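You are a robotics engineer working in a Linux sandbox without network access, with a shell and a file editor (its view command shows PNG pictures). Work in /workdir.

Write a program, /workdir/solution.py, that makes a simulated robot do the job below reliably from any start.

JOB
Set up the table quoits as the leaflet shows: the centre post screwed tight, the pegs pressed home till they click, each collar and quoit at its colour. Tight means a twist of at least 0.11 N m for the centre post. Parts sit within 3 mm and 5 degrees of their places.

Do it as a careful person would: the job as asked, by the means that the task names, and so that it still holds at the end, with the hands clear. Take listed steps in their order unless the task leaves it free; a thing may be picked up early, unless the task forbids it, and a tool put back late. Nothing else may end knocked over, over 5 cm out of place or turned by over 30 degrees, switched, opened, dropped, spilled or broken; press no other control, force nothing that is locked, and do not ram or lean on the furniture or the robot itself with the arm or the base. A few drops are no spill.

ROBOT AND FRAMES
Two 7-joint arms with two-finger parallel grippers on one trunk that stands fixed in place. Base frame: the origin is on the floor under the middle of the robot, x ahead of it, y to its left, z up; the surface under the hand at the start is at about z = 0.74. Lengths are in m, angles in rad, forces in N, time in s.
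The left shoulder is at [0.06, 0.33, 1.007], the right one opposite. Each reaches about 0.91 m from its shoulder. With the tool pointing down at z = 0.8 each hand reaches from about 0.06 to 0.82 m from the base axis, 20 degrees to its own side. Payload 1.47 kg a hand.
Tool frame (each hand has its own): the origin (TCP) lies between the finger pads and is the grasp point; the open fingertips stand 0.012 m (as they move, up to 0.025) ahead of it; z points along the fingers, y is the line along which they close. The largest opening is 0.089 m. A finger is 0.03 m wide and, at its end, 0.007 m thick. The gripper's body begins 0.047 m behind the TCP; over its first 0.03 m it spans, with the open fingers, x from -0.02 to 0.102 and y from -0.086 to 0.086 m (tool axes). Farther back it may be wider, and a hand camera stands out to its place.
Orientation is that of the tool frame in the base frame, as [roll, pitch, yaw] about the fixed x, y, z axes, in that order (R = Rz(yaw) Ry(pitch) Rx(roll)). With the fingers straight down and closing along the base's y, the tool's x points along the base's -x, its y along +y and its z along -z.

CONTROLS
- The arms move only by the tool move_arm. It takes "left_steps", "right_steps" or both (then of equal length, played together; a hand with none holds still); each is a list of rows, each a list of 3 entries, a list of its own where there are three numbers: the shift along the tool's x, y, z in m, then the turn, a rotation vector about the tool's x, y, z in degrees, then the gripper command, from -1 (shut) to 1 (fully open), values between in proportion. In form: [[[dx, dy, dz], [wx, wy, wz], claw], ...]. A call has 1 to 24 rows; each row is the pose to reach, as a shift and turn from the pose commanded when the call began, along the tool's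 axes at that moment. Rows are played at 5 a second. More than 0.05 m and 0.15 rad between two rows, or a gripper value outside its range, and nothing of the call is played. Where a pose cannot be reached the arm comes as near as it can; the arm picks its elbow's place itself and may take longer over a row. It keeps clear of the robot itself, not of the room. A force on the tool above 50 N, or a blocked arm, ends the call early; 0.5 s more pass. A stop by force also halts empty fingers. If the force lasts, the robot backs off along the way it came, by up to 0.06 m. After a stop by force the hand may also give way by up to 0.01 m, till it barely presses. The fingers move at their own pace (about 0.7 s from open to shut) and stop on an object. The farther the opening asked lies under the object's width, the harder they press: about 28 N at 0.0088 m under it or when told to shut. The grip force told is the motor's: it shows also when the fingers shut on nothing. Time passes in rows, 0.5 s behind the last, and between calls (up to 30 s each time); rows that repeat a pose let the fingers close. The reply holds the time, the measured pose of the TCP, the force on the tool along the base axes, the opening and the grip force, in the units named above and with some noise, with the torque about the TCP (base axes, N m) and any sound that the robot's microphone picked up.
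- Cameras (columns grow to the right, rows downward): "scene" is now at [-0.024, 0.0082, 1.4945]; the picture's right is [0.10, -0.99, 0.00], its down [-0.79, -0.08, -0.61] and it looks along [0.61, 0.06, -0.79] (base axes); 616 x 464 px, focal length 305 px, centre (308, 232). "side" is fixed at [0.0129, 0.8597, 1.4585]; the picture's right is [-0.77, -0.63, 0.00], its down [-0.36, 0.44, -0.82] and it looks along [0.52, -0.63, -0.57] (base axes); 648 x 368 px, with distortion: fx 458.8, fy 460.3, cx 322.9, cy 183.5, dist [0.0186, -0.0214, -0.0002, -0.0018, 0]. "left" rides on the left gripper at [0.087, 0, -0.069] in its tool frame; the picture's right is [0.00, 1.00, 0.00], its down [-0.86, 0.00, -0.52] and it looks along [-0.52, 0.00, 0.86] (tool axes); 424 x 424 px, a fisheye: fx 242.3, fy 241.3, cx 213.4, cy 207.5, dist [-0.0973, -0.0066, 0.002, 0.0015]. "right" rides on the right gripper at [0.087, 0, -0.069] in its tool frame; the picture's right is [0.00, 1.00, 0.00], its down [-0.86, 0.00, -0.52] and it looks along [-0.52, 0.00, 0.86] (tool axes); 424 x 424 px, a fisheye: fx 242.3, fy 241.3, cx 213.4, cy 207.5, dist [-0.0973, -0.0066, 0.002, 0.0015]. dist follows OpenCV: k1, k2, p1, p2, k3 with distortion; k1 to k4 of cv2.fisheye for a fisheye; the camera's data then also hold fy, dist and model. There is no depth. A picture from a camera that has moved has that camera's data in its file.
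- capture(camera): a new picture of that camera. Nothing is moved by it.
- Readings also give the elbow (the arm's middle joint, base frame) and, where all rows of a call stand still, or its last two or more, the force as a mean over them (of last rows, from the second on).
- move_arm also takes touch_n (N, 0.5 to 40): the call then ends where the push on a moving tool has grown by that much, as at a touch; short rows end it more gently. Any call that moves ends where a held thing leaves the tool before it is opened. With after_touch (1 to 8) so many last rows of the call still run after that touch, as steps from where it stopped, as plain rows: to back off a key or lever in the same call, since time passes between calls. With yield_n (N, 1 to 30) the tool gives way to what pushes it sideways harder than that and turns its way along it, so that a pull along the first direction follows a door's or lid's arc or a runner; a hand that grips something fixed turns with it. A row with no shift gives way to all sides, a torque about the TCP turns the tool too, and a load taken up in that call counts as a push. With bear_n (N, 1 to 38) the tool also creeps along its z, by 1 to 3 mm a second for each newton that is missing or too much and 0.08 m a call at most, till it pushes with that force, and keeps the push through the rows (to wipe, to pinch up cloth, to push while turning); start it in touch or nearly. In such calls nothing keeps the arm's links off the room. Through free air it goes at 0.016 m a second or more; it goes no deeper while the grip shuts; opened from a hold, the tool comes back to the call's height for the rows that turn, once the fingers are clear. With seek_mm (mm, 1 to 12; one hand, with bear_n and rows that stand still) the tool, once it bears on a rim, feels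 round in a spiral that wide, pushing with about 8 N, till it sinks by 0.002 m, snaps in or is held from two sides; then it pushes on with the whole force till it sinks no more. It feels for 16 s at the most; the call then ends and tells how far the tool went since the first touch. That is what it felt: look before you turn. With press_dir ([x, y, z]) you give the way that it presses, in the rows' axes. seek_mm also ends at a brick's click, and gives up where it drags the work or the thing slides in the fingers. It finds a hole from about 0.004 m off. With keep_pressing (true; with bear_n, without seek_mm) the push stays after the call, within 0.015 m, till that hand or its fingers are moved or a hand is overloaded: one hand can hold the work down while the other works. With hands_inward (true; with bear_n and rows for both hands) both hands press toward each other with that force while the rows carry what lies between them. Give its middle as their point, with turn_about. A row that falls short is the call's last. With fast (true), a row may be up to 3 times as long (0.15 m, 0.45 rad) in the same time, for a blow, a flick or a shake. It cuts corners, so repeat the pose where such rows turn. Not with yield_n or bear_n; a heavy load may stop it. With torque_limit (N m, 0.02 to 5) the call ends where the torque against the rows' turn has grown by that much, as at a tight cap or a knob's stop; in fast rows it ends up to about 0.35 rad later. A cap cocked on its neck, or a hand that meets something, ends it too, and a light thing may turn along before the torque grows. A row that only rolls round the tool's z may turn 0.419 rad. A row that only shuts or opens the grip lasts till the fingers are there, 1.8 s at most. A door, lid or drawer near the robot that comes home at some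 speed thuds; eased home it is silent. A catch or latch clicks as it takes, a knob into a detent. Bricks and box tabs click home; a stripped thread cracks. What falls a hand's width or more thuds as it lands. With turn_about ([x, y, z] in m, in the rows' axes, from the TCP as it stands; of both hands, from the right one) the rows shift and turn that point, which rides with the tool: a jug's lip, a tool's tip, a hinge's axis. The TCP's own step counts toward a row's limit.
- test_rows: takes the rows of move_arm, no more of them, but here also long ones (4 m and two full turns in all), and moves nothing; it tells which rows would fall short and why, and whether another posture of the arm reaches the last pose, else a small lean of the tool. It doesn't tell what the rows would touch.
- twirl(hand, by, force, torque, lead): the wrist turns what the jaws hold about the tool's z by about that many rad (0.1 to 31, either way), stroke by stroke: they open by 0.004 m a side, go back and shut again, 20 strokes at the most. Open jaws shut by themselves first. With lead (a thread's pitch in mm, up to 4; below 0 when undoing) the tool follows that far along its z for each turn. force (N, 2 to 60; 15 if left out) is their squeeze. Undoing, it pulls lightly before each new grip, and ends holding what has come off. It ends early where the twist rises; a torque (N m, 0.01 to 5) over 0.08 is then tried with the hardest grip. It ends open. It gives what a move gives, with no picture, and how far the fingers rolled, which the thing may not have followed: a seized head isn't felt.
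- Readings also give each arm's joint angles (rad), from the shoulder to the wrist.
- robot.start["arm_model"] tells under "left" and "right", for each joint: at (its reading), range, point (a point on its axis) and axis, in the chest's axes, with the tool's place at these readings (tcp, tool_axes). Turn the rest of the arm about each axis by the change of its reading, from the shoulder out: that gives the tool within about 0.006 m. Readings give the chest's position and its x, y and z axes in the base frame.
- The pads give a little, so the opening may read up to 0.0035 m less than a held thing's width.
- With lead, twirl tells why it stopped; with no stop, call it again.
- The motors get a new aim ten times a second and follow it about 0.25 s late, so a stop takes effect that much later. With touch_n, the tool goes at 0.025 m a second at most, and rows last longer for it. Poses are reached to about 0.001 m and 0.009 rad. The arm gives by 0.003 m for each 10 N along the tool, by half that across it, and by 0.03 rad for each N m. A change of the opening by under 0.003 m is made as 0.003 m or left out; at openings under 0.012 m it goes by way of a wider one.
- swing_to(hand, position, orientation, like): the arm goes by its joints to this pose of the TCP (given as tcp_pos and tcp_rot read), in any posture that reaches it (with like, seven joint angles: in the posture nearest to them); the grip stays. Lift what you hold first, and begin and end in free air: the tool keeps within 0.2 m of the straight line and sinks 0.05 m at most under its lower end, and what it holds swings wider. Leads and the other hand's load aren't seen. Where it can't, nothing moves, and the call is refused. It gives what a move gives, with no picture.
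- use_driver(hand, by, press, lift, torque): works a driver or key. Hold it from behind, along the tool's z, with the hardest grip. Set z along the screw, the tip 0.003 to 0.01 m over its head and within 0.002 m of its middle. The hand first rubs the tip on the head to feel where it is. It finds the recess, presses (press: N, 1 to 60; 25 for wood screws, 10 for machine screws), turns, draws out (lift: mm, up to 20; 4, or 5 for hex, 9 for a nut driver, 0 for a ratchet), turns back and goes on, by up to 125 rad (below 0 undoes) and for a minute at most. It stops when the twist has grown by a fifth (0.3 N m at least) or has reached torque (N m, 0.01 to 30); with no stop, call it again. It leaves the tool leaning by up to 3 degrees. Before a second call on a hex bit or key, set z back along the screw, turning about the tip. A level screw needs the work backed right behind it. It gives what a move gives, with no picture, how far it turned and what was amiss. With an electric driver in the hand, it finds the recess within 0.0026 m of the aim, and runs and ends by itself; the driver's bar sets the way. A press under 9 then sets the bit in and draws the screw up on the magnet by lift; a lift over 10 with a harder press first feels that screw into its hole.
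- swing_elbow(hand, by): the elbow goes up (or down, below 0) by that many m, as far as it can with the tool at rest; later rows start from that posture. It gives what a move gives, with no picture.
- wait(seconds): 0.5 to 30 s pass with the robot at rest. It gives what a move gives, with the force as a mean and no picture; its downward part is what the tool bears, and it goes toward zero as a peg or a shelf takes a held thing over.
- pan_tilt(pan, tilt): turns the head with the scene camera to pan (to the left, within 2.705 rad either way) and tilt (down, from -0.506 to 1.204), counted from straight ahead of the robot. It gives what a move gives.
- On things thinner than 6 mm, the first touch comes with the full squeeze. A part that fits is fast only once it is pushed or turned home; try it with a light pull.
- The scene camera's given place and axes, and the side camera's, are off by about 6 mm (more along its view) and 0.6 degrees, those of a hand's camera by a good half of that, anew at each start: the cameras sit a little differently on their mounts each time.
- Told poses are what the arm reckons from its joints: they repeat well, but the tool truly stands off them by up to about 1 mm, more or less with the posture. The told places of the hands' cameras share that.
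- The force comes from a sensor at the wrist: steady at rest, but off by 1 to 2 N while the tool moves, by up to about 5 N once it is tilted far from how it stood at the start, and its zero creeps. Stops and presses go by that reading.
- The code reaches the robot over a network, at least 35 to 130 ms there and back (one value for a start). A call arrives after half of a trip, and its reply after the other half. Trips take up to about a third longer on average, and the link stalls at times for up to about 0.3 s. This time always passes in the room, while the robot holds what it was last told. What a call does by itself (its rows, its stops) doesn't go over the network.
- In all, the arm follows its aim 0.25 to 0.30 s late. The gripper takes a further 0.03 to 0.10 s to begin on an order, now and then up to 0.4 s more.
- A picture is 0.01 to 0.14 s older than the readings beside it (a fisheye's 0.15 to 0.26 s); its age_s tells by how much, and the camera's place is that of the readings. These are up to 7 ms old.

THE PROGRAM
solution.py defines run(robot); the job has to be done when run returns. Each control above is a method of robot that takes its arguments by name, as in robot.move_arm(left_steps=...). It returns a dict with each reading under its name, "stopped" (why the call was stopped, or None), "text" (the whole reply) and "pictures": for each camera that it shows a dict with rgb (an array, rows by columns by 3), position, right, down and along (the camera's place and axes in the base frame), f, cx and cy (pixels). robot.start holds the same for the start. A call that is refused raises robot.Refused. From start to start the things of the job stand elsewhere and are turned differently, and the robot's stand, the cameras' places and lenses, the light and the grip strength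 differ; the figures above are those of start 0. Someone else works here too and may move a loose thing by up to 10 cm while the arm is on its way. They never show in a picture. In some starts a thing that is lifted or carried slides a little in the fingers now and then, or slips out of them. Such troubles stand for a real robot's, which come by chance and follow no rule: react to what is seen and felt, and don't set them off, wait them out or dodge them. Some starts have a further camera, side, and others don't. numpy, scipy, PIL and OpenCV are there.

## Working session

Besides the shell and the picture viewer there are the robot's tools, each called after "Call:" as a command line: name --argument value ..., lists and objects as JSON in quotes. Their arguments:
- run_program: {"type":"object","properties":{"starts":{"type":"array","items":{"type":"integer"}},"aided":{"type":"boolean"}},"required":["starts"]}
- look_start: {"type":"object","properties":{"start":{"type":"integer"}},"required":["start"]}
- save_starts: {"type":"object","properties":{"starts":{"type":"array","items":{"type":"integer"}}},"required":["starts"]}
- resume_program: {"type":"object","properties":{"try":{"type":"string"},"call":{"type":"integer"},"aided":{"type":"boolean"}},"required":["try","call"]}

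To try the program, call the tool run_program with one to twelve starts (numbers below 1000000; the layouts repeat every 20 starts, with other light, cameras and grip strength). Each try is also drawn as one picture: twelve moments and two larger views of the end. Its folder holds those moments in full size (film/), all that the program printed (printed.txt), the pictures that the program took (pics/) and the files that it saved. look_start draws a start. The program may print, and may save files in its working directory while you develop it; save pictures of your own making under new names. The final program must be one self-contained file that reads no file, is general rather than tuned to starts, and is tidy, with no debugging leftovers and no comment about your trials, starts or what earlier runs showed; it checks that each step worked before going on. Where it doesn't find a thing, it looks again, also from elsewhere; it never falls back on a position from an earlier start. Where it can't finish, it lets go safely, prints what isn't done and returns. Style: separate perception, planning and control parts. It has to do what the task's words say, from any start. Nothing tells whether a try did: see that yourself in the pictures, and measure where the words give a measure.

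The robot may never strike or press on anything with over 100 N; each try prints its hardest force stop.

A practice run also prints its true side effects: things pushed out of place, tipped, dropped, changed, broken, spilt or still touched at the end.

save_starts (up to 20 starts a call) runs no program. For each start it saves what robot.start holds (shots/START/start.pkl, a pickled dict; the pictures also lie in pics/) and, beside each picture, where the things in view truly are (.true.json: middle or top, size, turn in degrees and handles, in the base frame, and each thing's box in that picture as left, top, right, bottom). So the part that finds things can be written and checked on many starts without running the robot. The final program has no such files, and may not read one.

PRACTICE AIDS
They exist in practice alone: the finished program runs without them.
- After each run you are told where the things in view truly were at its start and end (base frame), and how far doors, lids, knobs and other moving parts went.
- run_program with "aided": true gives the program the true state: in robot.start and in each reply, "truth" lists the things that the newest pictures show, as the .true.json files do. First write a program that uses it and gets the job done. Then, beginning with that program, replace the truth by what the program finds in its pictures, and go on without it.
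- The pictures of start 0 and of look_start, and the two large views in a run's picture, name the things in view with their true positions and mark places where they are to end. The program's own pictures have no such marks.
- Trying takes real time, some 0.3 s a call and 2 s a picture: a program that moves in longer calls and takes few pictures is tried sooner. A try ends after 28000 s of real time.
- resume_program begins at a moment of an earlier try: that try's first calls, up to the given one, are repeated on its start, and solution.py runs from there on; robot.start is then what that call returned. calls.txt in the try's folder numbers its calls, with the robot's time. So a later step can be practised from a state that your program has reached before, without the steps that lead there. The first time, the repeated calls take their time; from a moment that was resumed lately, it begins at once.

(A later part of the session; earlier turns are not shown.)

Call:
run_program --starts '[70,71,72,73,74,76,77,78,79,80]' --aided true

```text
start 70: the program ran to its end; ended at 1017 s after 580 calls; force stops 0; side effects: none; picture: runs/027_start70/film.png
truly, at the start (base frame, m): lower cross bar middle [0.705, 0.1, 0.757], turned -90.0 degrees; upper cross bar middle [0.824, 0.433, 0.75], turned -90.0 degrees; red collar middle [0.655, 0.378, 0.754], turned -83.0 degrees; red quoit middle [0.702, -0.371, 0.753], turned 29.0 degrees; blue collar middle [0.749, 0.638, 0.746], turned -44.0 degrees; blue quoit middle [0.589, -0.142, 0.753], turned -78.0 degrees; yellow collar middle [0.662, 0.325, 0.754], turned -83.0 degrees; yellow quoit middle [0.699, -0.266, 0.753], turned -111.0 degrees; green collar middle [0.648, 0.432, 0.754], turned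 -83.0 degrees; green quoit middle [0.585, -0.252, 0.753], turned 36.0 degrees; white collar middle [0.597, 0.473, 0.754], turned -106.0 degrees; white quoit middle [0.755, -0.17, 0.753], turned -38.0 degrees; centre post middle [0.746, 0.339, 0.79], turned -83.0 degrees; peg middle [0.72, 0.542, 0.788], turned -83.0 degrees; peg middle [0.726, 0.492, 0.788], turned -83.0 degrees; peg middle [0.732, 0.443, 0.788], turned -83.0 degrees
truly, at the end (base frame, m): lower cross bar middle [0.706, 0.106, 0.757], turned -90.0 degrees; upper cross bar middle [0.706, 0.106, 0.75], turned 0.0 degrees; red collar middle [0.706, 0.197, 0.767], turned -77.0 degrees; red quoit middle [0.706, 0.196, 0.766], turned 144.0 degrees; blue collar middle [0.707, 0.016, 0.767], turned -98.0 degrees; blue quoit middle [0.708, 0.016, 0.766], turned -66.0 degrees; yellow collar middle [0.616, 0.105, 0.766], turned -48.0 degrees; yellow quoit middle [0.617, 0.106, 0.765], turned -80.0 degrees; green collar middle [0.796, 0.107, 0.766], turned -172.0 degrees; green quoit middle [0.797, 0.107, 0.765], turned -32.0 degrees; white collar middle [0.706, 0.106, 0.766], turned -137.0 degrees; white quoit middle [0.706, 0.107, 0.766], turned -9.0 degrees; centre post middle [0.706, 0.106, 0.802], turned -120.0 degrees; peg middle [0.706, 0.196, 0.785], turned -112.0 degrees; peg middle [0.616, 0.106, 0.786], turned -160.0 degrees; peg middle [0.796, 0.107, 0.785], turned -153.0 degrees
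The table quoits are set up.
calls 580 t 1017.4 cpu 42

start 71: the program ran to its end; ended at 1010 s after 536 calls; force stops 0; side effects: none; picture: runs/027_start71/film.png
truly, at the start (base frame, m): lower cross bar middle [0.655, 0.1, 0.757], turned -90.0 degrees; upper cross bar middle [0.534, 0.442, 0.758], turned 115.0 degrees; red collar middle [0.65, 0.355, 0.754], turned 80.0 degrees; red quoit middle [0.643, -0.345, 0.753], turned -42.0 degrees; blue collar middle [0.733, 0.609, 0.746], turned 179.0 degrees; blue quoit middle [0.453, -0.132, 0.752], turned 103.0 degrees; yellow collar middle [0.675, 0.286, 0.754], turned -104.0 degrees; yellow quoit middle [0.649, -0.237, 0.753], turned -63.0 degrees; green collar middle [0.632, 0.407, 0.754], turned -89.0 degrees; green quoit middle [0.497, -0.283, 0.753], turned -173.0 degrees; white collar middle [0.649, 0.458, 0.754], turned -34.0 degrees; white quoit middle [0.607, -0.151, 0.753], turned -79.0 degrees; centre post middle [0.719, 0.304, 0.79], turned -89.0 degrees; peg middle [0.714, 0.509, 0.788], turned -89.0 degrees; peg middle [0.715, 0.459, 0.788], turned -89.0 degrees; peg middle [0.717, 0.409, 0.788], turned -89.0 degrees
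truly, at the end (base frame, m): lower cross bar middle [0.654, 0.112, 0.757], turned -92.0 degrees; upper cross bar middle [0.654, 0.112, 0.75], turned -2.0 degrees; red collar middle [0.658, 0.202, 0.767], turned 73.0 degrees; red quoit middle [0.657, 0.203, 0.766], turned 78.0 degrees; blue collar middle [0.651, 0.022, 0.767], turned 127.0 degrees; blue quoit middle [0.653, 0.023, 0.766], turned 177.0 degrees; yellow collar middle [0.564, 0.115, 0.766], turned -134.0 degrees; yellow quoit middle [0.565, 0.115, 0.765], turned -34.0 degrees; green collar middle [0.744, 0.11, 0.766], turned 161.0 degrees; green quoit middle [0.744, 0.11, 0.765], turned -164.0 degrees; white collar middle [0.654, 0.111, 0.766], turned -66.0 degrees; white quoit middle [0.655, 0.113, 0.766], turned 47.0 degrees; centre post middle [0.654, 0.112, 0.802], turned -89.0 degrees; peg middle [0.658, 0.202, 0.786], turned -121.0 degrees; peg middle [0.564, 0.115, 0.785], turned -159.0 degrees; peg middle [0.744, 0.109, 0.785], turned -178.0 degrees
Setback while trying to put on the red collar: the red collar is not where it was.
Setback while trying to put on the blue quoit: the blue quoit left the fingers.
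The table quoits are set up.
calls 536 t 1010.0 cpu 53

start 72: the program ran to its end; ended at 1005 s after 551 calls; force stops 0; side effects: none; picture: runs/027_start72/film.png
truly, at the start (base frame, m): lower cross bar middle [0.605, 0.15, 0.757], turned -90.0 degrees; upper cross bar middle [0.432, 0.467, 0.758], turned 103.0 degrees; red collar middle [0.56, 0.411, 0.754], turned -90.0 degrees; red quoit middle [0.527, -0.384, 0.745], turned 177.0 degrees; blue collar middle [0.577, 0.66, 0.746], turned -61.0 degrees; blue quoit middle [0.46, -0.078, 0.753], turned 46.0 degrees; yellow collar middle [0.56, 0.357, 0.754], turned -90.0 degrees; yellow quoit middle [0.602, -0.201, 0.753], turned -83.0 degrees; green collar middle [0.548, 0.46, 0.754], turned -145.0 degrees; green quoit middle [0.476, -0.186, 0.753], turned -167.0 degrees; white collar middle [0.56, 0.519, 0.754], turned -90.0 degrees; white quoit middle [0.595, -0.066, 0.753], turned -96.0 degrees; centre post middle [0.645, 0.36, 0.79], turned -90.0 degrees; peg middle [0.645, 0.565, 0.788], turned -90.0 degrees; peg middle [0.645, 0.515, 0.788], turned -90.0 degrees; peg middle [0.645, 0.465, 0.788], turned -90.0 degrees
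truly, at the end (base frame, m): lower cross bar middle [0.607, 0.155, 0.757], turned -93.0 degrees; upper cross bar middle [0.607, 0.155, 0.75], turned -3.0 degrees; red collar middle [0.612, 0.245, 0.767], turned -115.0 degrees; red quoit middle [0.612, 0.245, 0.766], turned 164.0 degrees; blue collar middle [0.602, 0.066, 0.767], turned -114.0 degrees; blue quoit middle [0.602, 0.064, 0.766], turned 73.0 degrees; yellow collar middle [0.517, 0.16, 0.766], turned -163.0 degrees; yellow quoit middle [0.518, 0.16, 0.765], turned -51.0 degrees; green collar middle [0.697, 0.15, 0.766], turned 92.0 degrees; green quoit middle [0.697, 0.149, 0.765], turned -169.0 degrees; white collar middle [0.607, 0.156, 0.766], turned -120.0 degrees; white quoit middle [0.607, 0.155, 0.766], turned -88.0 degrees; centre post middle [0.607, 0.155, 0.802], turned -132.0 degrees; peg middle [0.517, 0.16, 0.786], turned -136.0 degrees; peg middle [0.697, 0.15, 0.785], turned 168.0 degrees; peg middle [0.612, 0.245, 0.786], turned -47.0 degrees
Setback while trying to put in the peg for green: the peg for green left the fingers.
The table quoits are set up.
calls 551 t 1004.7 cpu 62

start 73: the program ran to its end; ended at 850 s after 493 calls; force stops 0; side effects: none; picture: runs/027_start73/film.png
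truly, at the start (base frame, m): lower cross bar middle [0.605, -0.05, 0.757], turned -90.0 degrees; upper cross bar middle [0.467, 0.29, 0.758], turned 98.0 degrees; red collar middle [0.605, 0.212, 0.754], turned -74.0 degrees; red quoit middle [0.73, -0.437, 0.745], turned 124.0 degrees; blue collar middle [0.608, 0.485, 0.746], turned -36.0 degrees; blue quoit middle [0.506, -0.25, 0.753], turned -175.0 degrees; yellow collar middle [0.594, 0.15, 0.754], turned -76.0 degrees; yellow quoit middle [0.578, -0.424, 0.753], turned 162.0 degrees; green collar middle [0.568, 0.263, 0.754], turned -94.0 degrees; green quoit middle [0.48, -0.428, 0.753], turned -90.0 degrees; white collar middle [0.603, 0.306, 0.754], turned 82.0 degrees; white quoit middle [0.602, -0.284, 0.753], turned -94.0 degrees; centre post middle [0.644, 0.152, 0.79], turned -94.0 degrees; peg middle [0.66, 0.357, 0.788], turned -94.0 degrees; peg middle [0.656, 0.307, 0.788], turned -94.0 degrees; peg middle [0.652, 0.257, 0.788], turned -94.0 degrees
truly, at the end (base frame, m): lower cross bar middle [0.604, -0.046, 0.757], turned -90.0 degrees; upper cross bar middle [0.604, -0.047, 0.75], turned 0.0 degrees; red collar middle [0.605, 0.044, 0.767], turned -96.0 degrees; red quoit middle [0.604, 0.044, 0.766], turned 164.0 degrees; blue collar middle [0.604, -0.137, 0.767], turned -17.0 degrees; blue quoit middle [0.604, -0.137, 0.766], turned -165.0 degrees; yellow collar middle [0.514, -0.046, 0.766], turned -97.0 degrees; yellow quoit middle [0.514, -0.046, 0.765], turned -158.0 degrees; green collar middle [0.694, -0.047, 0.766], turned -34.0 degrees; green quoit middle [0.694, -0.047, 0.765], turned 51.0 degrees; white collar middle [0.603, -0.046, 0.766], turned 48.0 degrees; white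 quoit middle [0.603, -0.046, 0.766], turned 165.0 degrees; centre post middle [0.604, -0.046, 0.802], turned -133.0 degrees; peg middle [0.605, 0.043, 0.785], turned -126.0 degrees; peg middle [0.514, -0.046, 0.785], turned 176.0 degrees; peg middle [0.694, -0.047, 0.785], turned -65.0 degrees
The table quoits are set up.
calls 493 t 849.8 cpu 40

start 74: the program ran to its end; ended at 943 s after 525 calls; force stops 1, the hardest at 50 N; side effects: none; picture: runs/027_start74/film.png
truly, at the start (base frame, m): lower cross bar middle [0.605, 0.05, 0.757], turned -90.0 degrees; upper cross bar middle [0.8, 0.492, 0.75], turned 118.0 degrees; red collar middle [0.54, 0.313, 0.754], turned -93.0 degrees; red quoit middle [0.651, -0.356, 0.753], turned -156.0 degrees; blue collar middle [0.507, 0.584, 0.746], turned -126.0 degrees; blue quoit middle [0.474, -0.201, 0.753], turned 157.0 degrees; yellow collar middle [0.476, 0.245, 0.754], turned 158.0 degrees; yellow quoit middle [0.559, -0.284, 0.753], turned 79.0 degrees; green collar middle [0.582, 0.366, 0.754], turned -98.0 degrees; green quoit middle [0.431, -0.309, 0.75], turned -51.0 degrees; white collar middle [0.545, 0.421, 0.754], turned -93.0 degrees; white quoit middle [0.621, -0.164, 0.753], turned -120.0 degrees; centre post middle [0.622, 0.258, 0.79], turned -93.0 degrees; peg middle [0.632, 0.463, 0.788], turned -93.0 degrees; peg middle [0.63, 0.413, 0.788], turned -93.0 degrees; peg middle [0.627, 0.363, 0.788], turned -93.0 degrees
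truly, at the end (base frame, m): lower cross bar middle [0.607, 0.058, 0.757], turned -87.0 degrees; upper cross bar middle [0.606, 0.058, 0.75], turned 3.0 degrees; red collar middle [0.602, 0.148, 0.767], turned -110.0 degrees; red quoit middle [0.601, 0.148, 0.766], turned -164.0 degrees; blue collar middle [0.612, -0.032, 0.767], turned 176.0 degrees; blue quoit middle [0.612, -0.032, 0.766], turned 171.0 degrees; yellow collar middle [0.517, 0.053, 0.766], turned -163.0 degrees; yellow quoit middle [0.518, 0.052, 0.765], turned 113.0 degrees; green collar middle [0.696, 0.062, 0.766], turned -133.0 degrees; green quoit middle [0.696, 0.063, 0.765], turned -98.0 degrees; white collar middle [0.607, 0.058, 0.766], turned -147.0 degrees; white quoit middle [0.607, 0.057, 0.766], turned 1.0 degrees; centre post middle [0.607, 0.058, 0.802], turned -127.0 degrees; peg middle [0.602, 0.148, 0.785], turned -119.0 degrees; peg middle [0.517, 0.053, 0.785], turned -169.0 degrees; peg middle [0.696, 0.063, 0.785], turned -159.0 degrees
The table quoits are set up.
calls 525 t 942.9 cpu 44

start 76: the program ran to its end; ended at 1059 s after 579 calls; force stops 0; side effects: none; picture: runs/027_start76/film.png
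truly, at the start (base frame, m): lower cross bar middle [0.605, 0.05, 0.757], turned -90.0 degrees; upper cross bar middle [0.463, 0.395, 0.758], turned -96.0 degrees; red collar middle [0.629, 0.301, 0.754], turned -116.0 degrees; red quoit middle [0.55, -0.478, 0.745], turned 177.0 degrees; blue collar middle [0.594, 0.478, 0.754], turned -76.0 degrees; blue quoit middle [0.434, -0.189, 0.753], turned 110.0 degrees; yellow collar middle [0.645, 0.239, 0.754], turned -167.0 degrees; yellow quoit middle [0.586, -0.296, 0.753], turned -97.0 degrees; green collar middle [0.613, 0.358, 0.754], turned 170.0 degrees; green quoit middle [0.452, -0.337, 0.753], turned 39.0 degrees; white collar middle [0.54, 0.384, 0.754], turned 45.0 degrees; white quoit middle [0.612, -0.199, 0.753], turned -58.0 degrees; centre post middle [0.683, 0.26, 0.79], turned -86.0 degrees; peg middle [0.668, 0.464, 0.788], turned -86.0 degrees; peg middle [0.672, 0.414, 0.788], turned -86.0 degrees; peg middle [0.676, 0.364, 0.788], turned -86.0 degrees
truly, at the end (base frame, m): lower cross bar middle [0.602, 0.057, 0.757], turned -91.0 degrees; upper cross bar middle [0.601, 0.057, 0.75], turned -1.0 degrees; red collar middle [0.604, 0.147, 0.767], turned -132.0 degrees; red quoit middle [0.604, 0.148, 0.766], turned 146.0 degrees; blue collar middle [0.6, -0.033, 0.767], turned -128.0 degrees; blue quoit middle [0.599, -0.033, 0.766], turned 89.0 degrees; yellow collar middle [0.512, 0.059, 0.766], turned 172.0 degrees; yellow quoit middle [0.513, 0.058, 0.765], turned -58.0 degrees; green collar middle [0.691, 0.055, 0.766], turned 126.0 degrees; green quoit middle [0.692, 0.055, 0.765], turned 107.0 degrees; white collar middle [0.601, 0.057, 0.766], turned -3.0 degrees; white quoit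 middle [0.603, 0.057, 0.766], turned -151.0 degrees; centre post middle [0.602, 0.057, 0.802], turned -126.0 degrees; peg middle [0.603, 0.147, 0.785], turned -118.0 degrees; peg middle [0.512, 0.058, 0.786], turned -175.0 degrees; peg middle [0.691, 0.055, 0.785], turned -167.0 degrees
Setback while trying to put on the green collar: the green collar is not where it was.
Setback while trying to put on the green quoit: the green quoit left the fingers.
The table quoits are set up.
calls 579 t 1058.5 cpu 54

start 77: the program ran to its end; ended at 946 s after 516 calls; force stops 0; side effects: none; picture: runs/027_start77/film.png
truly, at the start (base frame, m): lower cross bar middle [0.655, 0.1, 0.757], turned -90.0 degrees; upper cross bar middle [0.511, 0.498, 0.758], turned 74.0 degrees; red collar middle [0.61, 0.361, 0.754], turned -90.0 degrees; red quoit middle [0.575, -0.405, 0.745], turned -49.0 degrees; blue collar middle [0.7, 0.599, 0.746], turned -142.0 degrees; blue quoit middle [0.513, -0.154, 0.753], turned -82.0 degrees; yellow collar middle [0.627, 0.283, 0.754], turned -46.0 degrees; yellow quoit middle [0.614, -0.225, 0.753], turned -82.0 degrees; green collar middle [0.659, 0.405, 0.754], turned 9.0 degrees; green quoit middle [0.473, -0.267, 0.753], turned 13.0 degrees; white collar middle [0.61, 0.469, 0.754], turned -90.0 degrees; white quoit middle [0.634, -0.107, 0.753], turned -139.0 degrees; centre post middle [0.695, 0.31, 0.79], turned -90.0 degrees; peg middle [0.695, 0.515, 0.788], turned -90.0 degrees; peg middle [0.695, 0.465, 0.788], turned -90.0 degrees; peg middle [0.695, 0.415, 0.788], turned -90.0 degrees
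truly, at the end (base frame, m): lower cross bar middle [0.653, 0.109, 0.757], turned -93.0 degrees; upper cross bar middle [0.652, 0.109, 0.75], turned -3.0 degrees; red collar middle [0.658, 0.198, 0.767], turned -102.0 degrees; red quoit middle [0.659, 0.199, 0.766], turned 90.0 degrees; blue collar middle [0.648, 0.019, 0.767], turned 170.0 degrees; blue quoit middle [0.649, 0.02, 0.766], turned -56.0 degrees; yellow collar middle [0.563, 0.114, 0.766], turned -69.0 degrees; yellow quoit middle [0.564, 0.114, 0.765], turned -56.0 degrees; green collar middle [0.743, 0.105, 0.766], turned 27.0 degrees; green quoit middle [0.743, 0.105, 0.765], turned 19.0 degrees; white collar middle [0.653, 0.109, 0.766], turned -135.0 degrees; white quoit middle [0.653, 0.109, 0.766], turned 129.0 degrees; centre post middle [0.653, 0.109, 0.802], turned -131.0 degrees; peg middle [0.658, 0.199, 0.785], turned -124.0 degrees; peg middle [0.563, 0.114, 0.785], turned -162.0 degrees; peg middle [0.743, 0.104, 0.785], turned 157.0 degrees
The table quoits are set up.
calls 516 t 945.4 cpu 42

start 78: the program ran to its end; ended at 912 s after 509 calls; force stops 0; side effects: none; picture: runs/027_start78/film.png
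truly, at the start (base frame, m): lower cross bar middle [0.605, 0.0, 0.757], turned -90.0 degrees; upper cross bar middle [0.77, 0.393, 0.75], turned -75.0 degrees; red collar middle [0.56, 0.261, 0.754], turned -90.0 degrees; red quoit middle [0.514, -0.506, 0.745], turned -133.0 degrees; blue collar middle [0.609, 0.505, 0.746], turned 17.0 degrees; blue quoit middle [0.515, -0.203, 0.753], turned -14.0 degrees; yellow collar middle [0.584, 0.195, 0.754], turned 171.0 degrees; yellow quoit middle [0.581, -0.294, 0.753], turned -89.0 degrees; green collar middle [0.606, 0.312, 0.754], turned -110.0 degrees; green quoit middle [0.491, -0.305, 0.753], turned -89.0 degrees; white collar middle [0.552, 0.352, 0.754], turned -162.0 degrees; white quoit middle [0.621, -0.21, 0.753], turned -49.0 degrees; centre post middle [0.645, 0.21, 0.79], turned -90.0 degrees; peg middle [0.645, 0.415, 0.788], turned -90.0 degrees; peg middle [0.645, 0.365, 0.788], turned -90.0 degrees; peg middle [0.645, 0.315, 0.788], turned -90.0 degrees
truly, at the end (base frame, m): lower cross bar middle [0.603, -0.001, 0.757], turned -90.0 degrees; upper cross bar middle [0.602, -0.001, 0.75], turned 0.0 degrees; red collar middle [0.603, 0.089, 0.767], turned -100.0 degrees; red quoit middle [0.602, 0.089, 0.766], turned -72.0 degrees; blue collar middle [0.602, -0.091, 0.767], turned -42.0 degrees; blue quoit middle [0.603, -0.09, 0.766], turned -15.0 degrees; yellow collar middle [0.513, 0.0, 0.766], turned 141.0 degrees; yellow quoit middle [0.513, 0.0, 0.765], turned -50.0 degrees; green collar middle [0.692, -0.002, 0.766], turned -142.0 degrees; green quoit middle [0.693, -0.001, 0.765], turned -170.0 degrees; white collar middle [0.603, 0.0, 0.766], turned 167.0 degrees; white quoit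 middle [0.603, -0.002, 0.766], turned 90.0 degrees; centre post middle [0.603, -0.001, 0.802], turned -129.0 degrees; peg middle [0.603, 0.089, 0.785], turned -121.0 degrees; peg middle [0.512, 0.0, 0.785], turned -171.0 degrees; peg middle [0.692, -0.002, 0.786], turned -171.0 degrees
Setback while trying to put on the blue collar: the blue collar is not where it was.
The table quoits are set up.
calls 509 t 911.6 cpu 46

start 79: the program ran to its end; ended at 1087 s after 591 calls; force stops 0; side effects: none; picture: runs/027_start79/film.png
truly, at the start (base frame, m): lower cross bar middle [0.655, 0.1, 0.757], turned -90.0 degrees; upper cross bar middle [0.448, 0.242, 0.75], turned 93.0 degrees; red collar middle [0.563, 0.365, 0.754], turned -56.0 degrees; red quoit middle [0.639, -0.382, 0.752], turned 155.0 degrees; blue collar middle [0.62, 0.655, 0.746], turned 142.0 degrees; blue quoit middle [0.488, -0.125, 0.753], turned -72.0 degrees; yellow collar middle [0.591, 0.299, 0.754], turned 3.0 degrees; yellow quoit middle [0.656, -0.241, 0.753], turned -165.0 degrees; green collar middle [0.636, 0.409, 0.754], turned -86.0 degrees; green quoit middle [0.467, -0.258, 0.753], turned -70.0 degrees; white collar middle [0.61, 0.469, 0.754], turned -90.0 degrees; white quoit middle [0.588, -0.142, 0.753], turned 56.0 degrees; centre post middle [0.695, 0.31, 0.79], turned -90.0 degrees; peg middle [0.695, 0.515, 0.788], turned -90.0 degrees; peg middle [0.695, 0.465, 0.788], turned -90.0 degrees; peg middle [0.695, 0.415, 0.788], turned -90.0 degrees
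truly, at the end (base frame, m): lower cross bar middle [0.651, 0.101, 0.757], turned -91.0 degrees; upper cross bar middle [0.652, 0.102, 0.75], turned -1.0 degrees; red collar middle [0.654, 0.191, 0.767], turned -76.0 degrees; red quoit middle [0.653, 0.192, 0.766], turned 163.0 degrees; blue collar middle [0.649, 0.011, 0.767], turned 81.0 degrees; blue quoit middle [0.65, 0.011, 0.766], turned -58.0 degrees; yellow collar middle [0.562, 0.104, 0.766], turned -29.0 degrees; yellow quoit middle [0.562, 0.103, 0.765], turned -137.0 degrees; green collar middle [0.742, 0.099, 0.766], turned 153.0 degrees; green quoit middle [0.743, 0.099, 0.765], turned -122.0 degrees; white collar middle [0.651, 0.101, 0.766], turned -132.0 degrees; white quoit middle [0.652, 0.101, 0.766], turned 83.0 degrees; centre post middle [0.651, 0.101, 0.802], turned -129.0 degrees; peg middle [0.654, 0.191, 0.785], turned -3.0 degrees; peg middle [0.562, 0.104, 0.785], turned -160.0 degrees; peg middle [0.742, 0.099, 0.785], turned -170.0 degrees
Setback while trying to put in the peg for red: the peg for red left the fingers.
The table quoits are set up.
calls 591 t 1087.1 cpu 63

start 80: the program ran to its end; ended at 857 s after 483 calls; force stops 0; side effects: none; picture: runs/027_start80/film.png
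truly, at the start (base frame, m): lower cross bar middle [0.605, 0.05, 0.757], turned -90.0 degrees; upper cross bar middle [0.455, 0.389, 0.758], turned -94.0 degrees; red collar middle [0.564, 0.32, 0.754], turned -171.0 degrees; red quoit middle [0.658, -0.381, 0.753], turned -100.0 degrees; blue collar middle [0.607, 0.594, 0.746], turned -118.0 degrees; blue quoit middle [0.475, -0.208, 0.753], turned -51.0 degrees; yellow collar middle [0.542, 0.254, 0.754], turned -88.0 degrees; yellow quoit middle [0.592, -0.265, 0.753], turned -66.0 degrees; green collar middle [0.539, 0.362, 0.754], turned -88.0 degrees; green quoit middle [0.43, -0.323, 0.751], turned -94.0 degrees; white collar middle [0.538, 0.416, 0.754], turned -88.0 degrees; white quoit middle [0.557, -0.188, 0.753], turned -66.0 degrees; centre post middle [0.627, 0.259, 0.79], turned -88.0 degrees; peg middle [0.622, 0.464, 0.788], turned -88.0 degrees; peg middle [0.623, 0.414, 0.788], turned -88.0 degrees; peg middle [0.624, 0.364, 0.788], turned -88.0 degrees
truly, at the end (base frame, m): lower cross bar middle [0.598, 0.058, 0.757], turned -91.0 degrees; upper cross bar middle [0.598, 0.058, 0.75], turned -1.0 degrees; red collar middle [0.6, 0.148, 0.767], turned 170.0 degrees; red quoit middle [0.598, 0.148, 0.766], turned -111.0 degrees; blue collar middle [0.597, -0.032, 0.767], turned 172.0 degrees; blue quoit middle [0.598, -0.032, 0.766], turned -41.0 degrees; yellow collar middle [0.508, 0.059, 0.766], turned -98.0 degrees; yellow quoit middle [0.508, 0.059, 0.765], turned -17.0 degrees; green collar middle [0.688, 0.057, 0.766], turned -98.0 degrees; green quoit middle [0.688, 0.057, 0.765], turned -53.0 degrees; white collar middle [0.598, 0.058, 0.766], turned -136.0 degrees; white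 quoit middle [0.596, 0.058, 0.766], turned -55.0 degrees; centre post middle [0.598, 0.058, 0.802], turned -128.0 degrees; peg middle [0.6, 0.148, 0.786], turned -120.0 degrees; peg middle [0.508, 0.059, 0.785], turned -167.0 degrees; peg middle [0.688, 0.057, 0.785], turned 162.0 degrees
The table quoits are set up.
calls 483 t 857.1 cpu 41
```

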